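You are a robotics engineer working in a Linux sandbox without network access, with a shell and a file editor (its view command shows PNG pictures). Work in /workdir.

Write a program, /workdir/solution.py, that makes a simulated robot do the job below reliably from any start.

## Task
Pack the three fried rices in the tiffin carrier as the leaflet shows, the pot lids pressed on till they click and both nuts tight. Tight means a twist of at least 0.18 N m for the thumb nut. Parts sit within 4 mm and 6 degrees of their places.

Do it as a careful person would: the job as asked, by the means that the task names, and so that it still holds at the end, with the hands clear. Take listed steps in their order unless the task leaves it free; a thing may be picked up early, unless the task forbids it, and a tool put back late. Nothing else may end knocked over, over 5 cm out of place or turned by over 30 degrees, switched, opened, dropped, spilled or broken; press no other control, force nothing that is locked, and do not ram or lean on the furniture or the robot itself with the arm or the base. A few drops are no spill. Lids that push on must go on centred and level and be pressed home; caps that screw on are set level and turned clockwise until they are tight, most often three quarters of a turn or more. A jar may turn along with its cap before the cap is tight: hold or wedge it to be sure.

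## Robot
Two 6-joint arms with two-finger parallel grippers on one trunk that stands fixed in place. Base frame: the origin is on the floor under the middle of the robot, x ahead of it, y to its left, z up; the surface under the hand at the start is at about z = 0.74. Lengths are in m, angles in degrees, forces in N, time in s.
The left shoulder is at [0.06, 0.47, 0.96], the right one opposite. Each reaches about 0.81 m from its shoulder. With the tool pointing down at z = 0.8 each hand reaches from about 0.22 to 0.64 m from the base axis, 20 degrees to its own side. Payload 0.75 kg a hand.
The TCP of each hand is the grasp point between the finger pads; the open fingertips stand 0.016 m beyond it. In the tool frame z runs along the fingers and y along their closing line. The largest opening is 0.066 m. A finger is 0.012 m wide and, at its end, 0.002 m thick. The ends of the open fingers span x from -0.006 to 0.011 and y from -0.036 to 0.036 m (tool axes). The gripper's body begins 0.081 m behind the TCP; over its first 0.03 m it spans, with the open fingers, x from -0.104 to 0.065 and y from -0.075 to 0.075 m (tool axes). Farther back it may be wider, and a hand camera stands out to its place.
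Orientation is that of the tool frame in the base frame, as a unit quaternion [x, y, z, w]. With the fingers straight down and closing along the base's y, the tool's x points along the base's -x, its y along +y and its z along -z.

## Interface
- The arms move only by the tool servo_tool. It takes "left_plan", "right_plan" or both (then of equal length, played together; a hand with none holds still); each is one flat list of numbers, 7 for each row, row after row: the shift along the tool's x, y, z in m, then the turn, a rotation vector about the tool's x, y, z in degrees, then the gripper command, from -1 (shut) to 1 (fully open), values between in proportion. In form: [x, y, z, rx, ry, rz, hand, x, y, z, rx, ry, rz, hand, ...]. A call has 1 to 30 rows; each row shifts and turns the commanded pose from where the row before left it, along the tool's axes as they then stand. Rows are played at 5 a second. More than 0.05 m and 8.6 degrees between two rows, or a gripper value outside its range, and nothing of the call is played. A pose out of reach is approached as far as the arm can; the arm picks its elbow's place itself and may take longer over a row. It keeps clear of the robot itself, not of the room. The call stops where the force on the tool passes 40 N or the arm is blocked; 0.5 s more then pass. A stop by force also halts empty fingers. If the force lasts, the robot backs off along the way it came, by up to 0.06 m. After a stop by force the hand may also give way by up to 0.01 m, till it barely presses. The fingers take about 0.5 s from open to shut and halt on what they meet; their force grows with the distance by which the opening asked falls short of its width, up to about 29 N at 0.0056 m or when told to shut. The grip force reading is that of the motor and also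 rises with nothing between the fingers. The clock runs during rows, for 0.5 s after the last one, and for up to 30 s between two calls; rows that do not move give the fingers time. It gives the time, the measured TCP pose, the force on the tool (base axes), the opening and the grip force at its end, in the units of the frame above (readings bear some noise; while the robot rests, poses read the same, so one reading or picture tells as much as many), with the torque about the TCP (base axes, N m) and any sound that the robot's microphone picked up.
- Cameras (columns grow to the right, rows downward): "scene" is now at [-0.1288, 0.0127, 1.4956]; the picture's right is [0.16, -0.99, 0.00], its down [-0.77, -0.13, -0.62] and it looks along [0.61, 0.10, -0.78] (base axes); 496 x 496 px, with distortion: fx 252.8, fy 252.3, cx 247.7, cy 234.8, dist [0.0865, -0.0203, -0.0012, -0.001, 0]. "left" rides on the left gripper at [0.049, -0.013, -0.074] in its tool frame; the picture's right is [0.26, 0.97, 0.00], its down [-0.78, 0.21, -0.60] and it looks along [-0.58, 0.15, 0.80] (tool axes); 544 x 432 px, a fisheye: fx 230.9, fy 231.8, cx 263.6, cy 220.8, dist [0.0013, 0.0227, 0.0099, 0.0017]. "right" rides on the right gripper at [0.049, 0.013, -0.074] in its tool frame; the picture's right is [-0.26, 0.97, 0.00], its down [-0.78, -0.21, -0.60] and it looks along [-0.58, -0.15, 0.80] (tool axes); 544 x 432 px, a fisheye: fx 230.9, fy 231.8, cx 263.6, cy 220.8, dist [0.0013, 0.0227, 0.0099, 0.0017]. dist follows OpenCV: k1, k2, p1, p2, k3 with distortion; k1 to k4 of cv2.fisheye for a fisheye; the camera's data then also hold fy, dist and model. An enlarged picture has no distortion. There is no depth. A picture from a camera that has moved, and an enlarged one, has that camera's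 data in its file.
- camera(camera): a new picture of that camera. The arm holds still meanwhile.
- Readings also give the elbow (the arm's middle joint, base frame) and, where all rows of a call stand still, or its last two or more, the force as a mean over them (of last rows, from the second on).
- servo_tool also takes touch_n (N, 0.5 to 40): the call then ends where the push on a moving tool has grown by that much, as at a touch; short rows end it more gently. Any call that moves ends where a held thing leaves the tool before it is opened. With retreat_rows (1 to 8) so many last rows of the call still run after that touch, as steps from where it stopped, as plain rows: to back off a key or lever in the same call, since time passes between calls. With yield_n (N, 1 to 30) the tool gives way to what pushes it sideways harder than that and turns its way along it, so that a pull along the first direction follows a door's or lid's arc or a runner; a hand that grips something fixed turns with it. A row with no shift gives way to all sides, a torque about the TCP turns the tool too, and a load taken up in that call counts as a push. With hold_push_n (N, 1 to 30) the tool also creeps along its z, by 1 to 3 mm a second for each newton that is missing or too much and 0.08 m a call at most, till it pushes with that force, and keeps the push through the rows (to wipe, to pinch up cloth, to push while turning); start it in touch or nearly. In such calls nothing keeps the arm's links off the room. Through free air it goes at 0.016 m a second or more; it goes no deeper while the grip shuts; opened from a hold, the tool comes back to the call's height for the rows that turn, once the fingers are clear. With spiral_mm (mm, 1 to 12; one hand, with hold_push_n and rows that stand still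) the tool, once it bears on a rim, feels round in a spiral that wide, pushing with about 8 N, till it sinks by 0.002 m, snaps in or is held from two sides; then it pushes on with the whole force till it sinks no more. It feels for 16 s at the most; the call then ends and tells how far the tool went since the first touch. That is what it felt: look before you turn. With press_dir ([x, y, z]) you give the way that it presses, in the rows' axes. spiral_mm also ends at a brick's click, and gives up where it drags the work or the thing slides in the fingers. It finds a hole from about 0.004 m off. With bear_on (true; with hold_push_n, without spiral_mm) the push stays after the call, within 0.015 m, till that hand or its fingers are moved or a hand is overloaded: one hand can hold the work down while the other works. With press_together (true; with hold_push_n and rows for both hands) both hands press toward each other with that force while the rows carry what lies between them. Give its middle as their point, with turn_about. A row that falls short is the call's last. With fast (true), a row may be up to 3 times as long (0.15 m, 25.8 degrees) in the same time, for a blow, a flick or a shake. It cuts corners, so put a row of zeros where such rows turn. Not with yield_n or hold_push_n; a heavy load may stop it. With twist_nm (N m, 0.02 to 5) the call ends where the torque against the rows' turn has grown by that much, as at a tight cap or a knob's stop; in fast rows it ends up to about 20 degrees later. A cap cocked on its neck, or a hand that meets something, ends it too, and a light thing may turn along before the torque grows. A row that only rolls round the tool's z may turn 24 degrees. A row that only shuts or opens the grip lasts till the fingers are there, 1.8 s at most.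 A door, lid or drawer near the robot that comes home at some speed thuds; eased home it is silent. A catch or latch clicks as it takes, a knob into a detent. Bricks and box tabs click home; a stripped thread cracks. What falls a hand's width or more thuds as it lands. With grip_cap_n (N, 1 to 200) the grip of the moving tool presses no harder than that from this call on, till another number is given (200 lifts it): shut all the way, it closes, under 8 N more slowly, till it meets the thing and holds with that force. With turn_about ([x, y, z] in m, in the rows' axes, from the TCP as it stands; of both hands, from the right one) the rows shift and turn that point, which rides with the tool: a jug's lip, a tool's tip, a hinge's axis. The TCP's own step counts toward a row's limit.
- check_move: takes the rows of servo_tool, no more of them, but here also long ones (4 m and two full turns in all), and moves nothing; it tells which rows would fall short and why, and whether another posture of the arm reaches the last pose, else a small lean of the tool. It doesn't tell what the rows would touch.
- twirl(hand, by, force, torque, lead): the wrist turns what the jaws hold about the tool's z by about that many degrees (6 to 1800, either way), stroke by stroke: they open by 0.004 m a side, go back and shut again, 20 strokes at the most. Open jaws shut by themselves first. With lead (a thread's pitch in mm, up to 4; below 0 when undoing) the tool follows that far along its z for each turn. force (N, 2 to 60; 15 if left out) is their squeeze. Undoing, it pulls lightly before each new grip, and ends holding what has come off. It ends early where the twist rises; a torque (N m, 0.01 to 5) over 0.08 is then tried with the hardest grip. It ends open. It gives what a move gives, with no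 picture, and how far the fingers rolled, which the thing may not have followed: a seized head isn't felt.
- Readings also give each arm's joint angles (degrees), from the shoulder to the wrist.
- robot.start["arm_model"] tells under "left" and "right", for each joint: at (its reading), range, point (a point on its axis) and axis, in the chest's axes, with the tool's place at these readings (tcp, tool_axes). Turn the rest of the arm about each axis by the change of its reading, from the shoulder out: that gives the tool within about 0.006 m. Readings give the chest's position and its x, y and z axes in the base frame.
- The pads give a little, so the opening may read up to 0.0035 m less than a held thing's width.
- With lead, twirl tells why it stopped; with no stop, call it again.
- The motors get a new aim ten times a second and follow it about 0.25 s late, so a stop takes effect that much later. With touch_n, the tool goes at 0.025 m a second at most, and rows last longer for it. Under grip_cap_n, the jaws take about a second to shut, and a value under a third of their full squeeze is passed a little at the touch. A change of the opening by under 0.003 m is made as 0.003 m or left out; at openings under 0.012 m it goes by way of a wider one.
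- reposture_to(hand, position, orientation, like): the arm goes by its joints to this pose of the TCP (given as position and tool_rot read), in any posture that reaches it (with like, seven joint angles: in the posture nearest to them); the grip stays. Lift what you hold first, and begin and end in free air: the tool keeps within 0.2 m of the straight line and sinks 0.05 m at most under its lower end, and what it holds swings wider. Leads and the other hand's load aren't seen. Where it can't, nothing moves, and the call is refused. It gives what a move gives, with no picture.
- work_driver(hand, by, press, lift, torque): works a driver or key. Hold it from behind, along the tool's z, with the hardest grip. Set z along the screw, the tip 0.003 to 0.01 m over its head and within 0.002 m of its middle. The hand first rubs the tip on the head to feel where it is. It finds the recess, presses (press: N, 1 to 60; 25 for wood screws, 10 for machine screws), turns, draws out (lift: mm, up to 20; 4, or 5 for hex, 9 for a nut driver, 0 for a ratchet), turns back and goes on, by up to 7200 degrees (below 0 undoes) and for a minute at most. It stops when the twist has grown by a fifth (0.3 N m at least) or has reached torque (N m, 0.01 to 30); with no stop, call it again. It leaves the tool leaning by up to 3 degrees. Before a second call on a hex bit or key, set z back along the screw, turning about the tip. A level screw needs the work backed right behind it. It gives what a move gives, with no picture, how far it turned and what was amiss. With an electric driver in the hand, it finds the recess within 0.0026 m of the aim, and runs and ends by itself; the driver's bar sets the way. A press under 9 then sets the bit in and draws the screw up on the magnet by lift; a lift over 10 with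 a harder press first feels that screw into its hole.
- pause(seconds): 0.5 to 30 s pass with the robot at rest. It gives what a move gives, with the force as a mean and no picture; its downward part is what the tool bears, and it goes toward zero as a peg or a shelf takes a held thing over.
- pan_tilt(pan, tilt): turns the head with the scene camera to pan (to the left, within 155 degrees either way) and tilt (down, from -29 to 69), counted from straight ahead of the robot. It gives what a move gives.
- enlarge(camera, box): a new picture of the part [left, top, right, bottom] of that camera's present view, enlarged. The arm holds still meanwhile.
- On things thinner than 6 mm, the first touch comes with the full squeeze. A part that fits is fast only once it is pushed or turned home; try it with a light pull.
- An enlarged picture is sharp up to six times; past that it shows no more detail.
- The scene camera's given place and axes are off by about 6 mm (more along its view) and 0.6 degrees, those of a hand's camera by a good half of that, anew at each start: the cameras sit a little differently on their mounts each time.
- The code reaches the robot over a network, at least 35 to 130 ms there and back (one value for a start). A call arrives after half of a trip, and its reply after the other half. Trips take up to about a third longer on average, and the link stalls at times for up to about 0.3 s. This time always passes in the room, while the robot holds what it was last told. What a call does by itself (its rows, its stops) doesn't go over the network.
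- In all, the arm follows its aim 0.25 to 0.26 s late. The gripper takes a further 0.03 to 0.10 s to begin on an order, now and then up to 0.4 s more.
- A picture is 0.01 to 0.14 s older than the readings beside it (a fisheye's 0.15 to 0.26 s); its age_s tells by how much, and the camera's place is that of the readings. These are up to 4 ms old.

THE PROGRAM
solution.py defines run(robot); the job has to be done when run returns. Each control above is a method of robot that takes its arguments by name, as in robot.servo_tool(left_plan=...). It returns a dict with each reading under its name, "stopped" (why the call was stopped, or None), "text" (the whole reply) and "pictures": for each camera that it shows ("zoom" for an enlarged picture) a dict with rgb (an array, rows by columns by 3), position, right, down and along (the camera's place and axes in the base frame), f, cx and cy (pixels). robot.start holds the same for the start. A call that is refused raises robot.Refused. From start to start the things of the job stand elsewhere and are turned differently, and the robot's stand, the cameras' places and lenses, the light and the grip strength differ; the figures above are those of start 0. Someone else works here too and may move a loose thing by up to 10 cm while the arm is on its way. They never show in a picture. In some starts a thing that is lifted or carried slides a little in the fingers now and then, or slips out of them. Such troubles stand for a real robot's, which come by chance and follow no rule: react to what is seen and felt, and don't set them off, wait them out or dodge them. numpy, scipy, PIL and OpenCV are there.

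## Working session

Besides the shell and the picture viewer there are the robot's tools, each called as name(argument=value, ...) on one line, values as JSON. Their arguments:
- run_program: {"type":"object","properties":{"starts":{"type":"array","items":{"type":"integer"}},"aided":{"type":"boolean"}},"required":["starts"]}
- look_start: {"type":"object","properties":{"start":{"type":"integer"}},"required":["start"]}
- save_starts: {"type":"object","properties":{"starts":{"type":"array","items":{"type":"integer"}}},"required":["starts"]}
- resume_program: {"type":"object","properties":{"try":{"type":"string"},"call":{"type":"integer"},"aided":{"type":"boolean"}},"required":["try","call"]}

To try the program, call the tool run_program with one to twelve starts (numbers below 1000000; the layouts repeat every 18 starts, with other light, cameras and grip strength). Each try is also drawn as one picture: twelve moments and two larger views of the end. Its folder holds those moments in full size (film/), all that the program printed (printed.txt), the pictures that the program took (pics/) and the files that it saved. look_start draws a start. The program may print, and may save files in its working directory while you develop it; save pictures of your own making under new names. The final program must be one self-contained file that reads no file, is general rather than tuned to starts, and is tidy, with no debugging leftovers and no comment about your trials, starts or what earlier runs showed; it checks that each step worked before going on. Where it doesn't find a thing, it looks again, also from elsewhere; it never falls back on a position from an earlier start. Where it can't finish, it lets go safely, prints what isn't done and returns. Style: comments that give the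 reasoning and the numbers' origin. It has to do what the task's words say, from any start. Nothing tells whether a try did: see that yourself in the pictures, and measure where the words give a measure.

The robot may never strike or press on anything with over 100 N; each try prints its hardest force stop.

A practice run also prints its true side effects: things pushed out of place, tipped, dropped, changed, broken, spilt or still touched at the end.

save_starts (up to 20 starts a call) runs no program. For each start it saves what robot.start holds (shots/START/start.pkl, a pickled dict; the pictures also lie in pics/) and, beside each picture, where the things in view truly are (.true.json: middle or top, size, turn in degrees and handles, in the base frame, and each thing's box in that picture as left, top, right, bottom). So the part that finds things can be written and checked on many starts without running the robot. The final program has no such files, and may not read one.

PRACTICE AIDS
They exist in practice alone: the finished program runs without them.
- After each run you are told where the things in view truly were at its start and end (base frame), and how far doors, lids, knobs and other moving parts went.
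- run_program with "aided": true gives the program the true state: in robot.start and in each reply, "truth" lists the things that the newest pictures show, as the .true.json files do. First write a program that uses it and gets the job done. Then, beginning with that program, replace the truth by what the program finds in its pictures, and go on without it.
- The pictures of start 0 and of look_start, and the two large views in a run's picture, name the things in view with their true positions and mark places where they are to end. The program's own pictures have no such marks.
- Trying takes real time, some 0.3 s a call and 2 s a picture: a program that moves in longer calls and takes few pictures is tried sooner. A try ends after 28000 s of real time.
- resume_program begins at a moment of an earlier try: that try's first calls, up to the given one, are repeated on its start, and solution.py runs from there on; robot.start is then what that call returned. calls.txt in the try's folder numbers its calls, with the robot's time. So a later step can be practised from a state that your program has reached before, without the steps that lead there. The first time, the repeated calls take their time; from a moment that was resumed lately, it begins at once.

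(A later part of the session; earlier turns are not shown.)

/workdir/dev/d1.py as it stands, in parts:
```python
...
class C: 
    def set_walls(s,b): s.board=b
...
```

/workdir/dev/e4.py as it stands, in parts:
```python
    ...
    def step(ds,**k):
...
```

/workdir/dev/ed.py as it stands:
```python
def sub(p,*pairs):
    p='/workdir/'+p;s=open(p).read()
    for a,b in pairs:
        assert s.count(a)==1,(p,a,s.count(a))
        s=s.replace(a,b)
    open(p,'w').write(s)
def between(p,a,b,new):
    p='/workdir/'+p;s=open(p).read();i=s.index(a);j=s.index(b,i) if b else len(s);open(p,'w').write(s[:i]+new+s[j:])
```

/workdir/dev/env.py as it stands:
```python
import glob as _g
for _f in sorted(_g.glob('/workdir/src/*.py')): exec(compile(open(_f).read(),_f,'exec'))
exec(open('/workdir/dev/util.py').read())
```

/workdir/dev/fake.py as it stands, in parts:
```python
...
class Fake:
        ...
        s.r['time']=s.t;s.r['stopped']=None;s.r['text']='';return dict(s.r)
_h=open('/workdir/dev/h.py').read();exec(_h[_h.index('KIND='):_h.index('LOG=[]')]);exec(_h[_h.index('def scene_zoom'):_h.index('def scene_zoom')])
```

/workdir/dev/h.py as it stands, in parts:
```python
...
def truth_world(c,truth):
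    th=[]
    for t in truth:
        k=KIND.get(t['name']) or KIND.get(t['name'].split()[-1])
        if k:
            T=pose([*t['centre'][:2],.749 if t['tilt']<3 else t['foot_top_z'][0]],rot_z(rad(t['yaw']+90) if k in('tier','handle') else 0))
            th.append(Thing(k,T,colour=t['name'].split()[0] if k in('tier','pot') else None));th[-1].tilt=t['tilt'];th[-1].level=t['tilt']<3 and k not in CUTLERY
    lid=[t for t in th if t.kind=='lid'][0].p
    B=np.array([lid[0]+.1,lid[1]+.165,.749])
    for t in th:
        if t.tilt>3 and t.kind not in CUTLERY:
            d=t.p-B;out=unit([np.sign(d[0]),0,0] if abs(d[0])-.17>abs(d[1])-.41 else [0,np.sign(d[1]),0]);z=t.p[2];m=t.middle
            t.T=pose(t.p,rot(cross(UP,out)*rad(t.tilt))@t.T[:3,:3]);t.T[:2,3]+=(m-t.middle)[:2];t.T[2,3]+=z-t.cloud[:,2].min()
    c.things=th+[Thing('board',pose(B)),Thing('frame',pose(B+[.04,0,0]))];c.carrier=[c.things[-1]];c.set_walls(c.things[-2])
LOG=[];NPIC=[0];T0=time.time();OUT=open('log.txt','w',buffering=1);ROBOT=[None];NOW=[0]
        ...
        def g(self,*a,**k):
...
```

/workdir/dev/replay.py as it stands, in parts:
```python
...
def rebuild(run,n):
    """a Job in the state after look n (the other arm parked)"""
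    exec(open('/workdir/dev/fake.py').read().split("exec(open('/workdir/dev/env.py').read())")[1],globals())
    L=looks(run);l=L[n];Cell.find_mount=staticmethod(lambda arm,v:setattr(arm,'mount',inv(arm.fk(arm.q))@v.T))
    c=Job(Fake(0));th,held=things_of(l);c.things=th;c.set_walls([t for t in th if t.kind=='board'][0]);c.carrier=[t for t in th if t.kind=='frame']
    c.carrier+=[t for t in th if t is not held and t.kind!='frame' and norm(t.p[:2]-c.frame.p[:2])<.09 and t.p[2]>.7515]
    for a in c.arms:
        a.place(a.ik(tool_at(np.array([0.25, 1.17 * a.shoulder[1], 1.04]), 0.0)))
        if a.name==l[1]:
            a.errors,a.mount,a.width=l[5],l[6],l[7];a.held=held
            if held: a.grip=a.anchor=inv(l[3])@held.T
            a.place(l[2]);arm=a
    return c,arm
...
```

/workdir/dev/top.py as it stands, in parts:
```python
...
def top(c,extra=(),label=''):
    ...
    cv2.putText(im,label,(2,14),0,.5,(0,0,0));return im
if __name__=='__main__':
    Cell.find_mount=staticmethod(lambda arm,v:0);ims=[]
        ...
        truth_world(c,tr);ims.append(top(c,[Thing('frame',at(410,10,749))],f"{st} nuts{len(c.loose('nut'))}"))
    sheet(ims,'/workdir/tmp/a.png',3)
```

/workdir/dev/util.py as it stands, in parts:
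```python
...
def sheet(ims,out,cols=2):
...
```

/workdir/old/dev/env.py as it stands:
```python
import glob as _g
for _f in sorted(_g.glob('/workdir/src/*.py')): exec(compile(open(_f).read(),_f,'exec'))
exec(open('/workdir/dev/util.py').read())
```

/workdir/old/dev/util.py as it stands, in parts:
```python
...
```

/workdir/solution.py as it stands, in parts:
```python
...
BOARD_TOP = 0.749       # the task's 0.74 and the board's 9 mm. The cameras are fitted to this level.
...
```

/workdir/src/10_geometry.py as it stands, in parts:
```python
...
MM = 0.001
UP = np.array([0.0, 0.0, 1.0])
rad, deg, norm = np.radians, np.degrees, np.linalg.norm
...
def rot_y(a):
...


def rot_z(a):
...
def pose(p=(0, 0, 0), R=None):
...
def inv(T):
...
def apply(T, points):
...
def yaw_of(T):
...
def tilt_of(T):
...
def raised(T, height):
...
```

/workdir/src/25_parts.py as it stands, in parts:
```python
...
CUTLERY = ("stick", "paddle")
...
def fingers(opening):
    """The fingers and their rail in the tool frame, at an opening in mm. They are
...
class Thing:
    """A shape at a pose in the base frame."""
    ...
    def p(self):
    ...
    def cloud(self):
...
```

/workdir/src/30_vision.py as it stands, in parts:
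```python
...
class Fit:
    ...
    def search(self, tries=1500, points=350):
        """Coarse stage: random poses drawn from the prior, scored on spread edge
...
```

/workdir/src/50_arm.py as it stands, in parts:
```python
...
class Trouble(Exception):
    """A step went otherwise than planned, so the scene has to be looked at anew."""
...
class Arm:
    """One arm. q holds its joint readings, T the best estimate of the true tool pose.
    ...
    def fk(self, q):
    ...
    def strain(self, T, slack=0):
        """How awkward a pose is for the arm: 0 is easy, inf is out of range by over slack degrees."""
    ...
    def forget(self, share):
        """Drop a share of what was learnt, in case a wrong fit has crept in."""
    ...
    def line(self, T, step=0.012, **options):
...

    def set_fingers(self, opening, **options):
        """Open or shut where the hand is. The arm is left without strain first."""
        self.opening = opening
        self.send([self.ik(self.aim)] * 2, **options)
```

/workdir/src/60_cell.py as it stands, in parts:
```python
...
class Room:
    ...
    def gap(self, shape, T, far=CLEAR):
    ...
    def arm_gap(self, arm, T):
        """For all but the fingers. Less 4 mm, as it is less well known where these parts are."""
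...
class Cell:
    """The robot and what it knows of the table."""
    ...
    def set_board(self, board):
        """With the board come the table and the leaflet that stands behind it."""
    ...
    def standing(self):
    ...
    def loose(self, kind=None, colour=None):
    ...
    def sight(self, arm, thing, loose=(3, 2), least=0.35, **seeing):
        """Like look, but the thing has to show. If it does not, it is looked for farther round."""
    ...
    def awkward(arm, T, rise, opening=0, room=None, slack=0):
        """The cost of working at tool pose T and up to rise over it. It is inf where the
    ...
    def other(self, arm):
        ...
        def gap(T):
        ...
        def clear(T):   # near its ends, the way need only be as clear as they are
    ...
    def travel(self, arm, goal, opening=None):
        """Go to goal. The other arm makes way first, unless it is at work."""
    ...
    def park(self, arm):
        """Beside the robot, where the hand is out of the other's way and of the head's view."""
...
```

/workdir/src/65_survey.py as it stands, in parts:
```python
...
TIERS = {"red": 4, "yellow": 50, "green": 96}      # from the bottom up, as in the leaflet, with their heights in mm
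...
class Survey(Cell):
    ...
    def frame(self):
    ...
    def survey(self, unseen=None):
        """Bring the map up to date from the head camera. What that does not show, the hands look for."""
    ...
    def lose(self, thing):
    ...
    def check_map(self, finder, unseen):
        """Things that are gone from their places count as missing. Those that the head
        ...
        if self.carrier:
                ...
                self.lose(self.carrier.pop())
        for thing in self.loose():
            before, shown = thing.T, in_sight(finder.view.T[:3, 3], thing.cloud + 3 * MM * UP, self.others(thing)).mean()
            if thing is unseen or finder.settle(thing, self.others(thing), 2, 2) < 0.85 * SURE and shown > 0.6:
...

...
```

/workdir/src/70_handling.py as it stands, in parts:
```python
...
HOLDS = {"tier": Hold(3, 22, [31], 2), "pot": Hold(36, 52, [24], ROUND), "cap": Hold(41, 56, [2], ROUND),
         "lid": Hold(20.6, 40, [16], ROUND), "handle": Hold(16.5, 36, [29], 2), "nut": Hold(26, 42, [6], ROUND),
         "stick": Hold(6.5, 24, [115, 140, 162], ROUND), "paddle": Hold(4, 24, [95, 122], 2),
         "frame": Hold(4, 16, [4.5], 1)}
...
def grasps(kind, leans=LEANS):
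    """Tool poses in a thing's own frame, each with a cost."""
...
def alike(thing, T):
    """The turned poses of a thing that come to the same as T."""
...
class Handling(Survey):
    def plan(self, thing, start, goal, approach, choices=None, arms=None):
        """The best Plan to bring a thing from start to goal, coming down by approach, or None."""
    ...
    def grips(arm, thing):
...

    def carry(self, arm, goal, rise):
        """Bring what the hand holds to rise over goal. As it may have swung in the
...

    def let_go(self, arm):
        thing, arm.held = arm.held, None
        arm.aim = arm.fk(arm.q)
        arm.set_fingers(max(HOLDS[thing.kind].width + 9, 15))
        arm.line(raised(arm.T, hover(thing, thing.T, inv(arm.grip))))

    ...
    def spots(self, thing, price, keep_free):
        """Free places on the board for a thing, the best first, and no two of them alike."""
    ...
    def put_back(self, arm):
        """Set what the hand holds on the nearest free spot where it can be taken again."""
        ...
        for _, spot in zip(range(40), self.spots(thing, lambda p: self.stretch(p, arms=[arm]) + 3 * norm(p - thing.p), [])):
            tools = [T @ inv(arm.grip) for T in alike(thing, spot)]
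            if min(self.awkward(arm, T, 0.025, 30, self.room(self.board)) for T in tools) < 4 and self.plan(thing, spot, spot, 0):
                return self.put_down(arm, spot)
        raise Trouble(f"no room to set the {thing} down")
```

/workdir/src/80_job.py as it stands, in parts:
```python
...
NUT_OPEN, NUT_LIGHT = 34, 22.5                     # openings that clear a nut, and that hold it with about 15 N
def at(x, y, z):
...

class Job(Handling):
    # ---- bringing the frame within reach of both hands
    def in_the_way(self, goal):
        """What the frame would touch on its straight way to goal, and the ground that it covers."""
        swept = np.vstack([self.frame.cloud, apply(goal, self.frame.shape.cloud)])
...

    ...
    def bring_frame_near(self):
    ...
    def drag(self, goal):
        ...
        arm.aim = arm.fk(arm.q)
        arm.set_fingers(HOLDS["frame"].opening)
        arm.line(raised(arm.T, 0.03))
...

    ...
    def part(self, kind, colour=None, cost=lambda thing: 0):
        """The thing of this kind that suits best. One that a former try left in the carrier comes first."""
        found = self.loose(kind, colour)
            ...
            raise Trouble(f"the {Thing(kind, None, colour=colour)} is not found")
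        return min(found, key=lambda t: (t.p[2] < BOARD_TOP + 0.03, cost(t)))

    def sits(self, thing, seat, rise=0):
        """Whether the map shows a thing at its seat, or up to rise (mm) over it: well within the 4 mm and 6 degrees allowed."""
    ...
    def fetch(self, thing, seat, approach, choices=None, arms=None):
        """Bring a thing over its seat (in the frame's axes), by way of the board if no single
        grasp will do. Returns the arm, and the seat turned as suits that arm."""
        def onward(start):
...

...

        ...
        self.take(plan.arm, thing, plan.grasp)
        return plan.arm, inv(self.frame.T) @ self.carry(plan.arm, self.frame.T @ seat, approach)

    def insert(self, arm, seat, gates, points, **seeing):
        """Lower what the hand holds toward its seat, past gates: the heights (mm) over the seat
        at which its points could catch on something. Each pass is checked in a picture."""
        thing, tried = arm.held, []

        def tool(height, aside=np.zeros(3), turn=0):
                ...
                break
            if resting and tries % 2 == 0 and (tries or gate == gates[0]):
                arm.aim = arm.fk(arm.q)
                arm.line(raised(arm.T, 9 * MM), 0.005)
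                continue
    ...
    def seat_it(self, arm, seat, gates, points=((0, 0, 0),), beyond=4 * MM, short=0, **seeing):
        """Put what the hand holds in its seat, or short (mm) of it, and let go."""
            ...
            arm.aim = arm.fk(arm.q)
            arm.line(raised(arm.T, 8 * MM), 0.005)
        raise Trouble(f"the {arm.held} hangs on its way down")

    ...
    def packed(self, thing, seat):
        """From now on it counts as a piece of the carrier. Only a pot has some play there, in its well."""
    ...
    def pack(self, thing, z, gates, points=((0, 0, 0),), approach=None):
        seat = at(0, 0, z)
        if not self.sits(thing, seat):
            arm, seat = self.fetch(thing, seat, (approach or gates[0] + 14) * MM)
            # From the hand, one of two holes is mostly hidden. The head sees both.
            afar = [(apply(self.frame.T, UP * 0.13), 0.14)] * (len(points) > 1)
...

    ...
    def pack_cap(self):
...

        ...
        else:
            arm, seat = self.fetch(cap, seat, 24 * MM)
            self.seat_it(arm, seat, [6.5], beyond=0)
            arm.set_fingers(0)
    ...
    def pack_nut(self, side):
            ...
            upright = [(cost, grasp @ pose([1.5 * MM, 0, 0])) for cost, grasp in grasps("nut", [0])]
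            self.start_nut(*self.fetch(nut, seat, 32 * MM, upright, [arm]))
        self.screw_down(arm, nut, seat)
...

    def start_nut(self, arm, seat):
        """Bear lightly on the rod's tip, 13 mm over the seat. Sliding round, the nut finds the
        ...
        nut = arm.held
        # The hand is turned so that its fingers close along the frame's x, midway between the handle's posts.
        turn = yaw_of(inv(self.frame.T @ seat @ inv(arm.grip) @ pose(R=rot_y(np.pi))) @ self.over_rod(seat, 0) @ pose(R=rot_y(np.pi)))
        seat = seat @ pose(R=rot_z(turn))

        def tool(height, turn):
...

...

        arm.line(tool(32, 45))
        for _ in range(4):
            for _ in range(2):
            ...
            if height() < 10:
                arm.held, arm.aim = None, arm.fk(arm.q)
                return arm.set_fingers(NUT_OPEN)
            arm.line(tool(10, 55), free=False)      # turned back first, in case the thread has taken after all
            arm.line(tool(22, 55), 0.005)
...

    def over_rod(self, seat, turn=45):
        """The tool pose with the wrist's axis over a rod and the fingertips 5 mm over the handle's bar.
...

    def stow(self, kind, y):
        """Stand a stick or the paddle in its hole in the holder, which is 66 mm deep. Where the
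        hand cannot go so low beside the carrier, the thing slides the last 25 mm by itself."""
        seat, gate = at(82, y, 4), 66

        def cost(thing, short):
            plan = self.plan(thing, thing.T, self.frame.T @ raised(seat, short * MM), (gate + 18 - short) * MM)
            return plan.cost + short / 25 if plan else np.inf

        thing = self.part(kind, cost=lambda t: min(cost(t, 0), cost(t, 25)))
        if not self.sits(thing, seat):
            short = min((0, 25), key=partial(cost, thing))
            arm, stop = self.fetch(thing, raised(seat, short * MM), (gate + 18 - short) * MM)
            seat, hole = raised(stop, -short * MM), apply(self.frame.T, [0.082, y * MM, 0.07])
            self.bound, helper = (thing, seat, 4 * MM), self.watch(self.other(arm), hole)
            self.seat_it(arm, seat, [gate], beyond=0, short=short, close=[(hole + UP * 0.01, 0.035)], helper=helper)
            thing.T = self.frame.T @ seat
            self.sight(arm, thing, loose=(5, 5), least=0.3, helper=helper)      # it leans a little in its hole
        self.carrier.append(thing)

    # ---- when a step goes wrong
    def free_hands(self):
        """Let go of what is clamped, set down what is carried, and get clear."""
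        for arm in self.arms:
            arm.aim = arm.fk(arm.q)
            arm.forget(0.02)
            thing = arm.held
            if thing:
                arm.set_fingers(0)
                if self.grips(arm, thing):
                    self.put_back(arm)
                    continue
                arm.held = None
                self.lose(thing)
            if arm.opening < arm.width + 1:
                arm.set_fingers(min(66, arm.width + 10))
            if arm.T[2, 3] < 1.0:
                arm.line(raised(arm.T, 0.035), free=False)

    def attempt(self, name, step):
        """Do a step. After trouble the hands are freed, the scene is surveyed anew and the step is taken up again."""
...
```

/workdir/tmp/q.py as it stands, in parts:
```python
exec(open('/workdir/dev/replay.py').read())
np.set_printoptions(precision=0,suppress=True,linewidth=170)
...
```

```bash
cd /workdir; python3 - <<'E'
exec(open('/workdir/dev/ed.py').read())
between('src/70_handling.py','    def carry(','    def let_go','''    def best_turn(self, arm, goal, rise):
        """The cost of putting what the hand holds at goal, coming down by rise, and goal turned as
        suits best. This is chosen only now, as the thing may have swung in the fingers."""
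        room, opening = self.room(self.board, self.walls[0]), round(HOLDS[arm.held.kind].width) + 9
        costs = [(self.awkward(arm, T @ inv(arm.grip), rise, opening, room, slack=3), T) for T in alike(arm.held, goal)]
        return min(costs, key=lambda c: c[0])

    def carry(self, arm, goal, rise):
        """Bring what the hand holds to rise over goal. Returns goal with its best turn."""
        cost, goal = self.best_turn(arm, goal, rise)
        if cost == np.inf:
            raise Trouble(f"the {arm.held} is held so that it cannot be put in its place")
        self.travel(arm, raised(goal, rise) @ inv(arm.grip))
        return goal

''')
sub('src/70_handling.py',('''        arm.aim = arm.fk(arm.q)
''',''),('''            tools = [T @ inv(arm.grip) for T in alike(thing, spot)]
            if min(self.awkward(arm, T, 0.025, 30, self.room(self.board)) for T in tools) < 4 and self.plan(thing, spot, spot, 0):
''','''            if self.best_turn(arm, spot, 0.025)[0] < 4 and self.plan(thing, spot, spot, 0):
'''))
sub('src/50_arm.py',('"""Open or shut where the hand is. The arm is left without strain first."""','"""Open or shut (mm) where the hand is."""'),("def set_fingers(self, opening, **options):","def set_fingers(self, opening):"),("* 2, **options)","* 2)"))
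sub('src/65_survey.py',("        for thing in self.loose():\n            before, shown","        for thing in [t for t in self.loose() if t in self.standing()]:\n            before, shown"))
sub('src/80_job.py',('''        """The thing of this kind that suits best. One that a former try left in the carrier comes first."""''','''        """The thing of this kind that a former try was busy with, else the one that suits best."""'''),
("        return min(found, key=lambda t: (t.p[2] < BOARD_TOP + 0.03, cost(t)))","        return self.bound[0] if self.bound and self.bound[0] in found else min(found, key=cost)"),
('''        """Bring a thing over its seat (in the frame's axes), by way of the board if no single
        grasp will do. Returns the arm, and the seat turned as suits that arm."""''','''        """Take a thing so that it can be brought to its seat (in the frame's axes), by way of
        the board if no single grasp will do. Returns the arm that holds it."""'''),
("        return plan.arm, inv(self.frame.T) @ self.carry(plan.arm, self.frame.T @ seat, approach)\n",'''        return plan.arm

    def bring(self, arm, seat, approach):
        """Carry what the hand holds over its seat. Returns the seat turned as suits the hand."""
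        return inv(self.frame.T) @ self.carry(arm, self.frame.T @ seat, approach)
'''),
('''            if resting and tries % 2 == 0 and (tries or gate == gates[0]):
                arm.aim = arm.fk(arm.q)
''','''            if resting and tries % 2 == 0:
'''),('''            arm.aim = arm.fk(arm.q)
            arm.line(raised(arm.T, 8 * MM), 0.005)''','''            arm.line(raised(arm.T, 8 * MM), 0.005)'''),
('''        arm.aim = arm.fk(arm.q)
        arm.set_fingers(HOLDS["frame"].opening)''','''        arm.set_fingers(HOLDS["frame"].opening)'''),
('''        seat = at(0, 0, z)
        if not self.sits(thing, seat):
            arm, seat = self.fetch(thing, seat, (approach or gates[0] + 14) * MM)
''','''        seat, approach = at(0, 0, z), (approach or gates[0] + 14) * MM
        if not self.sits(thing, seat):
            arm = self.fetch(thing, seat, approach)
            seat = self.bring(arm, seat, approach)
'''),
('''            arm, seat = self.fetch(cap, seat, 24 * MM)
''','''            arm = self.fetch(cap, seat, 24 * MM)
            seat = self.bring(arm, seat, 24 * MM)
'''),
("self.start_nut(*self.fetch(nut, seat, 32 * MM, upright, [arm]))","self.start_nut(self.fetch(nut, seat, 32 * MM, upright, [arm]), seat)"),
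('''        # The hand is turned so that its fingers close along the frame's x, midway between the handle's posts.
        turn = yaw_of(inv(self.frame.T @ seat @ inv(arm.grip) @ pose(R=rot_y(np.pi))) @ self.over_rod(seat, 0) @ pose(R=rot_y(np.pi)))
        seat = seat @ pose(R=rot_z(turn))
''','''        seat = seat @ pose(R=rot_z(yaw_of(self.over_rod(seat, 0) @ arm.grip @ inv(self.frame.T @ seat))))
'''),("        arm.line(tool(32, 45))\n","        self.travel(arm, tool(32, 45))\n"),
("arm.held, arm.aim = None, arm.fk(arm.q)","arm.held = None"),
('''                arm.aim = arm.fk(arm.q)
                arm.set_fingers(NUT_OPEN)
                if tight''','''                arm.set_fingers(NUT_OPEN)
                if tight'''),
("class Job(Handling):\n","class Job(Handling):\n    snaps = 0       # how many had been heard when the last pot went in\n\n"))
between('src/80_job.py','    def stow(',None,'''    def stow(self, kind, y):
        """Stand a stick or the paddle in its hole in the holder, which is 66 mm deep. Where the
        hand cannot go so low beside the carrier, the thing slides the last 25 mm by itself."""
        seat, gate, arm = at(82, y, 4), 66, self.arms[bool(self.arms[1].held)]
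        stops = {short: (raised(seat, short * MM), (gate + 18 - short) * MM) for short in (0, 25)}

        @lru_cache(None)
        def cost(thing, short):
            goal, rise = self.frame.T @ stops[short][0], stops[short][1]
            best = self.best_turn(arm, goal, rise) if arm.held else self.plan(thing, thing.T, goal, rise)
            return best[0] + short / 25 if best else np.inf

        thing = arm.held or self.part(kind, cost=lambda t: min(cost(t, short) for short in stops))
        if not self.sits(thing, seat):
            if not arm.held:
                arm = self.fetch(thing, *stops[min(stops, key=partial(cost, thing))])
                cost.cache_clear()
            short = min(stops, key=partial(cost, thing))
            seat, hole = raised(self.bring(arm, *stops[short]), -short * MM), apply(self.frame.T, [0.082, y * MM, 0.07])
            self.bound, helper = (thing, seat, 4 * MM), self.watch(self.other(arm), hole)
            self.seat_it(arm, seat, [gate], beyond=0, short=short, close=[(hole + UP * 0.01, 0.035)], helper=helper)
            thing.T = self.frame.T @ seat
            self.sight(arm, thing, loose=(5, 5), least=0.3, helper=helper)      # it leans a little in its hole
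        self.carrier.append(thing)

    # ---- when a step goes wrong
    def free_hands(self, keep=CUTLERY):
        """Let go of what is clamped, set down what is carried, and get clear. Cutlery
        would not stand on the board, so it stays in the hand for the next try."""
        for arm in self.arms:
            arm.forget(0.02)
            if arm.held:
                arm.set_fingers(0)
                if not self.grips(arm, arm.held):
                    self.lose(arm.held)
                    arm.held = None
                elif arm.held.kind not in keep:
                    self.put_back(arm)
            if not arm.held and arm.opening < arm.width - 1:
                arm.set_fingers(min(66, arm.width + 10))
            if arm.T[2, 3] < 0.98:
                arm.line(raised(arm.T, 0.035), free=False)

    def attempt(self, name, step):
        """Do a step. After trouble the hands are freed, the scene is surveyed anew and the step is taken up again."""
        self.fresh, self.bound, unseen = False, None, None
        for tries in range(7):
            try:
                if tries:
                    self.free_hands()
                    self.survey(unseen)
                    unseen = None
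                step()
                return True
            except (Trouble, self.robot.Refused) as trouble:
                print(f"{name}: {trouble}")
                unseen = getattr(trouble, "unseen", None) or unseen
        return False

    def set_down_here(self, arm):
        """The last resort: go straight down till something bears the load, and let go."""
        while arm.held and arm.held.cloud[:, 2].min() > BOARD_TOP - 9 * MM:
            T = raised(arm.T, -0.015)
            if arm.line(T, 0.005, free=False) or arm.T[2, 3] > T[2, 3] + 8 * MM:
                break
        if arm.held:
            self.let_go(arm)

    def withdraw(self, failed):
        """End with empty hands, clear of everything."""
        actions = [partial(self.free_hands, ())] * failed
        for action in actions + [partial(act, arm) for act in (self.set_down_here, self.park) for arm in self.arms]:
            try:
                action()
            except (Trouble, self.robot.Refused) as trouble:
                print(f"withdrawing: {trouble}")


def run(robot):
    job = Job(robot)
    steps = [("finding the parts", job.survey), ("bringing the frame within reach", job.bring_frame_near)]
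    for colour in TIERS:
        steps += [(f"the {colour} tier", partial(job.pack_tier, colour)), (f"the {colour} pot", partial(job.pack_pot, colour)),
                  (f"the {colour} pot's lid", job.pack_cap)]
    steps += [("the carrier lid", job.pack_lid), ("the handle", job.pack_handle),
              ("the left nut", partial(job.pack_nut, 1)), ("the right nut", partial(job.pack_nut, -1)),
              ("the first chopstick", partial(job.stow, "stick", 30)), ("the second chopstick", partial(job.stow, "stick", 8)),
              ("the paddle", partial(job.stow, "paddle", -26))]
    while steps and job.attempt(*steps[0]):
        steps.pop(0)
    job.withdraw(failed=bool(steps))
    print("Not done: " + ", ".join(name for name, _ in steps) if steps else "The carrier is packed.")
''')
sub('dev/h.py',("c.set_walls(c.things[-2])","c.set_board(c.things[-2]);c.missing=[]"))
sub('dev/replay.py',("c.set_walls(","c.set_board("))
E
cat > dev/t5.py <<'E'
exec(open('/workdir/dev/fake.py').read())
np.set_printoptions(precision=0,suppress=True,linewidth=170)
from collections import defaultdict
class F1:
    support=defaultdict(lambda:1);seen={};share=staticmethod(lambda *a:1)
Cell.look=lambda s,*a,**k:F1
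Cell.close_up=lambda *a:None
Cell.find_mount=staticmethod(lambda arm,v:setattr(arm,'mount',inv(arm.fk(arm.q))@v.T))
_grab=Handling.grab;V='-v' in sys.argv
def grab(s,arm,t,g):
    arm.want=HOLDS[t.kind].width;OUTP.append(f"{t.kind[:3]}{arm.name[0].upper()}{deg(tilt_of(-g)):.0f}");_grab(s,arm,t,g)
Handling.grab=grab
_read=Arm.read
def read(s,r):
    _read(s,r);s.snaps+=1
    if s.opening==0: s.width=getattr(s,'want',0)
Arm.read=read
Job.check_seated=lambda s,arm,t,seat,**k:setattr(t,'T',s.frame.T@seat)
Job.screw_down=lambda s,arm,t,seat:(arm.line(s.over_rod(seat)),arm.line(raised(arm.T,.035)))
_drag=Job.drag
def drag(s,g): OUTP.append(f"S{g[:2,3]*1e3}");_drag(s,g)
Job.drag=drag
_watch=Job.watch
def watch(s,*a):
    r=_watch(s,*a)
    if r is None: OUTP.append('!nowatch')
    return r
Job.watch=watch
for st in [int(a) for a in sys.argv[1:] if a!='-v']:
    r=Fake(st);t0=time.time();c=Job(r);OUTP=[]
    for a in c.arms:c.park(a)
    truth_world(c,r.start['truth'])
    steps=[(c.bring_frame_near,)]
    for k,col in enumerate(('red','yellow','green')): steps+=[(c.pack_tier,col),(c.pack_pot,col),(c.pack_cap,)]
    steps+=[(c.pack_lid,),(c.pack_handle,)]+[(c.pack_nut,1),(c.pack_nut,-1)][:len(c.loose('nut'))]+[(c.stow,'stick',30),(c.stow,'stick',8),(c.stow,'paddle',-26)]
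    for f,*a in steps:
        c.bound=None
        try:f(*a)
        except (Trouble,IndexError) as e:
            OUTP.append(f"!!{f.__name__}:{e}!!")
            if V: import traceback;traceback.print_exc()
            for arm in c.arms:
                if arm.held: arm.held.T=pose([2,2,2]);c.carrier.append(arm.held);arm.held=None
                arm.line(raised(arm.T,.05))
    print(st,f'{time.time()-t0:.0f}s t{r.t:.0f}',*OUTP,flush=True)
E
export OMP_NUM_THREADS=1 OPENBLAS_NUM_THREADS=1; (timeout 560 python3 dev/t5.py 12 9 3 5 0 2 & timeout 560 python3 dev/t5.py 15 11 8 16 1 4; wait) 2>&1 | cut -c1-420
```

```text
15 71s t457 !!bring_frame_near:no room for the frame within reach!! tieL0 potL28 capL0 tieR10 tieL55 potL0 capL0 tieL0 potL10 capL0 lidL20 hanL45 nutR0 nutL0 !!pack_nut:no way to bring the nut to its place!! !!stow:no way to bring the stick to its place!! !!stow:no way to bring the stick to its place!! !!stow:no way to bring the paddle to its place!!
12 74s t609 potL0 S[390.  30.] fraL10 tieL0 potL0 capL0 tieR10 potL0 capL28 capL0 tieL0 potL10 capL0 lidR20 !!pack_handle:no way to bring the handle to its place!! nutR55 nutL0 nutR0 stiR35 stiR35 padR35
11 65s t749 lidL28 capL10 capR10 S[410.  10.] fraL10 tieL10 potL10 capL28 tieR10 potL20 potL10 capR28 tieL10 potL10 capL10 lidL10 hanR28 nutR45 nutL0 nutR45 nutR0 stiR45 stiR35 padR45
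9 66s t616 capL10 capL0 S[410.  30.] fraL28 tieL0 potL0 capL0 tieR10 potL0 capL10 capL28 tieL0 potL20 capL10 lidR20 hanR28 !!pack_nut:no way to bring the nut to its place!! nutR20 nutR0 stiR45 stiR45 padR45
8 57s t715 hanR45 lidR35 capL10 S[410.  10.] fraL28 tieL10 potL10 capL28 tieR10 potL28 capL28 tieL10 potL10 capL10 lidR35 hanR28 nutR45 nutL0 nutR20 nutR0 stiR45 stiR35 padR55
3 65s t629 S[390.  20.] fraL10 tieL0 potL0 capL0 tieR10 potL0 capR10 tieL0 potL20 capL28 lidR20 hanR20 nutR10 nutL0 nutR45 nutR0 stiR45 stiR35 padR28
16 66s t683 capR0 capL0 S[390.  20.] fraL10 tieL0 potL0 capL0 tieR10 potL0 capL20 capL0 tieL0 potL10 capR20 lidR20 hanR28 nutR35 nutL0 nutR10 nutR0 stiR45 stiR35 padR28
5 70s t622 capL0 capR0 S[390.  20.] fraL10 tieL10 potL10 capL0 tieR10 potL28 capL0 tieL0 potL20 capR20 lidR20 hanR28 nutR35 nutL0 stiR45 stiR35 padR35
1 60s t631 S[410.   0.] fraR28 tieL10 potL28 capL35 tieR10 potL28 potL28 capL10 tieL10 potL20 capL10 lidR20 hanR10 nutR10 nutL0 nutR0 stiR45 stiR35 padR35
0 60s t708 lidL28 capL0 capL10 S[410.  10.] fraL10 tieL10 potL10 capL0 tieR10 potL10 capL28 tieL10 potL20 capL10 lidL10 hanR28 nutR45 nutL0 nutR45 nutR0 stiR45 stiR35 padR45
4 48s t673 hanR35 S[410.  10.] fraL28 tieL10 potL28 capL0 tieR10 potL28 capL0 tieL10 potL10 capL20 lidR20 hanR28 nutR0 nutL0 nutR55 nutR0 stiR45 stiR35 padR35
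2 51s t671 potL0 capR0 S[410.  10.] fraL10 tieL10 potL28 capL0 tieR10 potL28 capL35 tieL0 potL10 capR20 lidR20 hanR20 nutR28 nutL0 nutR45 nutR0 stiR45 stiR35 padR35
```

```bash
cd /workdir; cat > dev/t6.py <<'E'
src=open('/workdir/dev/t5.py').read();exec(src[:src.index('for st in [int')]);_t=open('/workdir/dev/top.py').read();exec(_t[_t.index('def top'):_t.index('if __name__')])
def world_of(st):
    r=Fake(st);c=Job(r)
    for a in c.arms:c.park(a)
    truth_world(c,r.start['truth']);return c
OUTP=[]
if __name__=='__main__' and len(sys.argv)<2:
  ims=[]
  for st in (15,12,9):
    c=world_of(st);ims.append(top(c,[Thing('frame',at(410,10,749))],f'{st} B{c.board.p*1e3}'))
    try: c.bring_frame_near()
    except Trouble as e: print(e)
    ims.append(top(c));print(st,[(str(t),(t.p*1e3)[:2]) for t in c.things if t.kind in('nut','handle','frame','lid','cap')])
  sheet([cv2.resize(i,None,fx=1.5,fy=1.5) for i in ims],'/workdir/tmp/a.png',2)
E
python3 dev/t6.py
```

```text
no room for the frame within reach
15 [('lid', array([354., -35.])), ('handle', array([524., -20.])), ('cap', array([288., 213.])), ('cap', array([366., 179.])), ('cap', array([329.,  79.])), ('nut', array([ 354., -205.])), ('nut', array([ 318., -256.])), ('frame', array([494., 130.]))]
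12 [('lid', array([304., -85.])), ('handle', array([ 491., -201.])), ('cap', array([258., 233.])), ('cap', array([250., 150.])), ('cap', array([232.,  32.])), ('nut', array([ 230., -187.])), ('nut', array([ 235., -246.])), ('frame', array([390.,  30.]))]
9 [('lid', array([ 404., -135.])), ('handle', array([ 574., -120.])), ('cap', array([329., 125.])), ('cap', array([384., 180.])), ('cap', array([414., 250.])), ('nut', array([ 334., -381.])), ('nut', array([ 407., -368.])), ('frame', array([410.,  30.]))]
```

View /workdir/tmp/a.png

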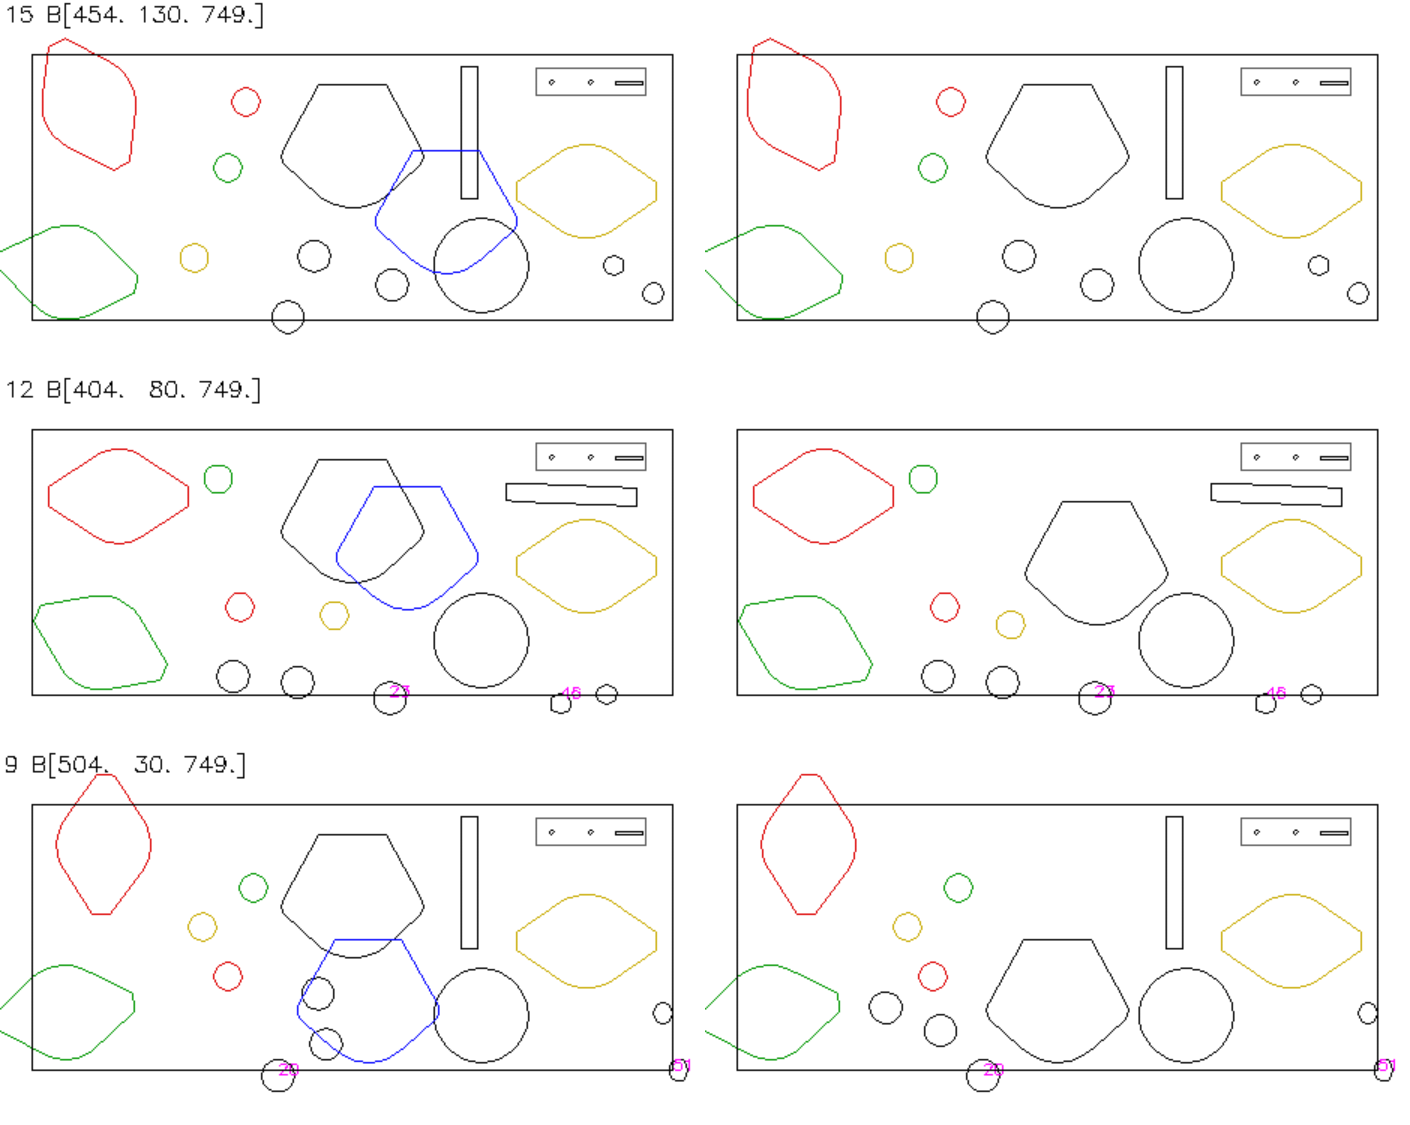

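```bash
cd /workdir; cat > dev/t7.py <<'E'
exec(open('/workdir/dev/t6.py').read().split("if __name__=='__main__' and")[0])
c=world_of(12);h=c.loose('handle')[0];print(h.p*1e3,deg(yaw_of(h.T)))
c.frame.T=at(390,30,749)
c.things=[t for t in c.things if t.kind not in('tier','lid','pot','cap')]+[Thing('tier',c.frame.T@at(0,0,z)) for z in TIERS.values()]
room=c.room(h,c.board,c.walls[0]);out=[]
for cost,G in grasps('handle'):
    for a in c.arms:
        T=h.T@G;st=max(a.strain(T),a.strain(raised(T,.03)))
        if st<np.inf: out.append((round(min(room.arm_gap(a,T),room.arm_gap(a,raised(T,.03)))*1e3),round(room.gap(fingers(36),T)*1e3),a.name,round(st,1),round(deg(tilt_of(-G))),round(G[1,3]*1e3)))
print(sorted(out)[::-1][:6])
c=world_of(15)
_fs=Handling.find_spot
def fs(s,t,*a,**k):
    r=_fs(s,t,*a,**k);print('  ',t,'->',r and r[1][:2,3]*1e3, '' if r else len(list(s.spots(t,lambda p:0,k.get('keep_free',[])))));return r
Handling.find_spot=fs
_pc=Job.plan_clearing
Job.plan_clearing=lambda s,g:(print(g[:2,3]*1e3,s.in_the_way(g)[0]),_pc(s,g))[1]
try:c.bring_frame_near()
except Trouble as e:print(e)
E
python3 dev/t7.py 2>&1 | tail -32 | cut -c1-250; python3 - <<'E'
exec(open('/workdir/dev/env.py').read())
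import re
L=[l for l in open('/workdir/runs/010_start24/log.txt') if 'handle' in l and ' L' in l];n=int(re.search(r'L(\d+)',L[1]).group(1))
a=np.array(Image.open(f'/workdir/runs/010_start24/L{n:03d}.jpg'));p=pickle.load(open('/workdir/runs/010_start24/pano1.pkl','rb'))['rgb']
sheet([a,cv2.resize(p[40:400,480:900],None,fx=1.6,fy=1.6,interpolation=cv2.INTER_CUBIC)],'/workdir/tmp/a.png')
E
```

```text
[(7, 2, 'right', np.float64(1.0), 20, -42), (6, 1, 'right', np.float64(0.1), 55, 48), (2, 2, 'right', np.float64(0.6), 55, 44), (0, 0, 'right', np.float64(1.3), 20, -35), (-1, -1, 'right', np.float64(1.8), 28, -22), (-7, 1, 'right', np.float64(0.1), 
[390. -10.] [yellow tier, lid, handle]
   handle -> [424. 310.] 
   lid -> None 0
[390.  10.] [lid, handle, cap]
   handle -> [424. 310.] 
   lid -> None 0
[400.   0.] [yellow tier, lid, handle]
   handle -> [424. 310.] 
   lid -> None 0
[400. -10.] [yellow tier, lid, handle]
   handle -> [424. 310.] 
   lid -> None 0
[400.  10.] [lid, handle, cap]
   handle -> [424. 310.] 
   lid -> None 0
[390. -20.] [yellow tier, lid, handle]
   handle -> [424. 310.] 
   lid -> None 0
[390.  20.] [lid, handle, cap]
   handle -> [424. 310.] 
   lid -> None 0
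[410.   0.] [yellow tier, lid, handle]
   handle -> [424. 310.] 
   lid -> None 0
[410. -10.] [yellow tier, lid, handle]
   handle -> [424. 310.] 
   lid -> None 0
[410.  10.] [yellow tier, lid, handle]
   handle -> [424. 310.] 
   lid -> None 0
no room for the frame within reach
```

View /workdir/tmp/a.png

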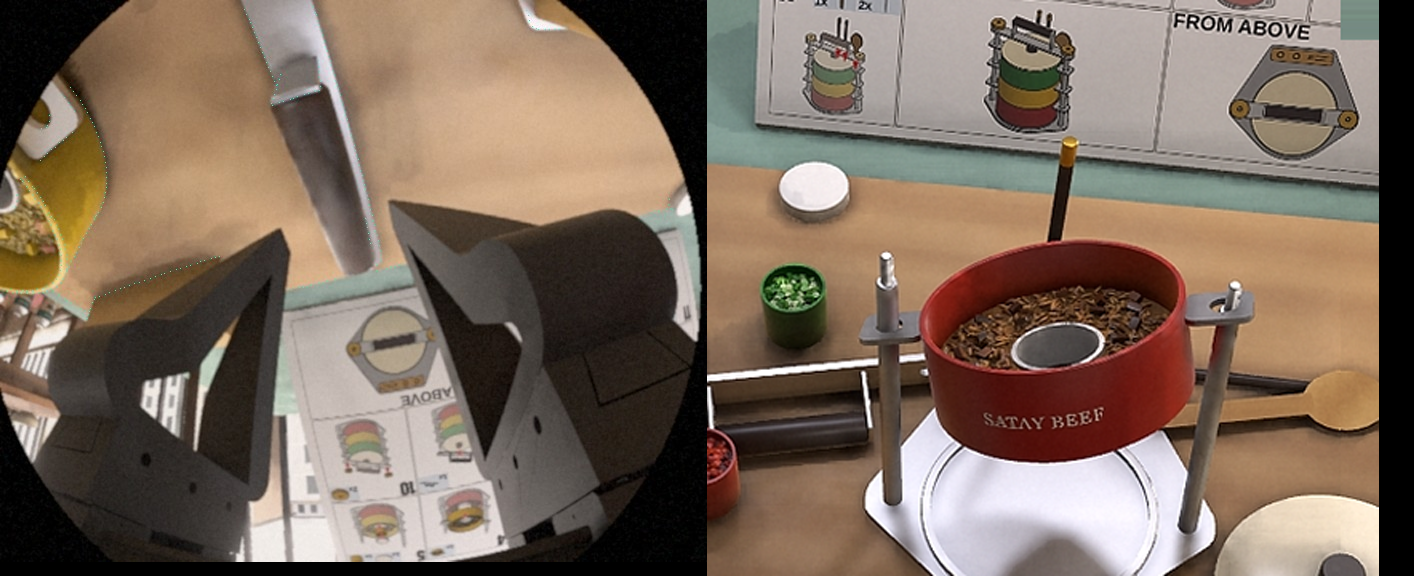

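```bash
cd /workdir; ls; ls src dev; wc -l src/*.py
```

```text
dev
lay.py
mont.py
old
pics
runs
shots
solution.py
src
start0
tmp
dev:
bundle.py
d0.py
d1.py
dims.py
dims2.py
e3.py
e4.py
ed.py
env.py
err.py
f1.py
f2.py
f3.py
f4.py
fake.py
g1.py
h.py
id1.py
id2.py
id3.py
id4.py
id5.py
id6.py
id7.py
kin.py
lg.sh
mk.sh
plot.py
replay.py
shapes_param.py
t1.py
t2.py
t3.py
t4.py
t5.py
t6.py
t7.py
top.py
util.py
x1.py
x2.py
x3.py

src:
00_head.py
10_geometry.py
20_shapes.py
25_parts.py
30_vision.py
40_finding.py
50_arm.py
60_cell.py
65_survey.py
70_handling.py
80_job.py
    10 src/00_head.py
   105 src/10_geometry.py
   135 src/20_shapes.py
   196 src/25_parts.py
   274 src/30_vision.py
   137 src/40_finding.py
   212 src/50_arm.py
   288 src/60_cell.py
   150 src/65_survey.py
   206 src/70_handling.py
   485 src/80_job.py
  2198 total
```

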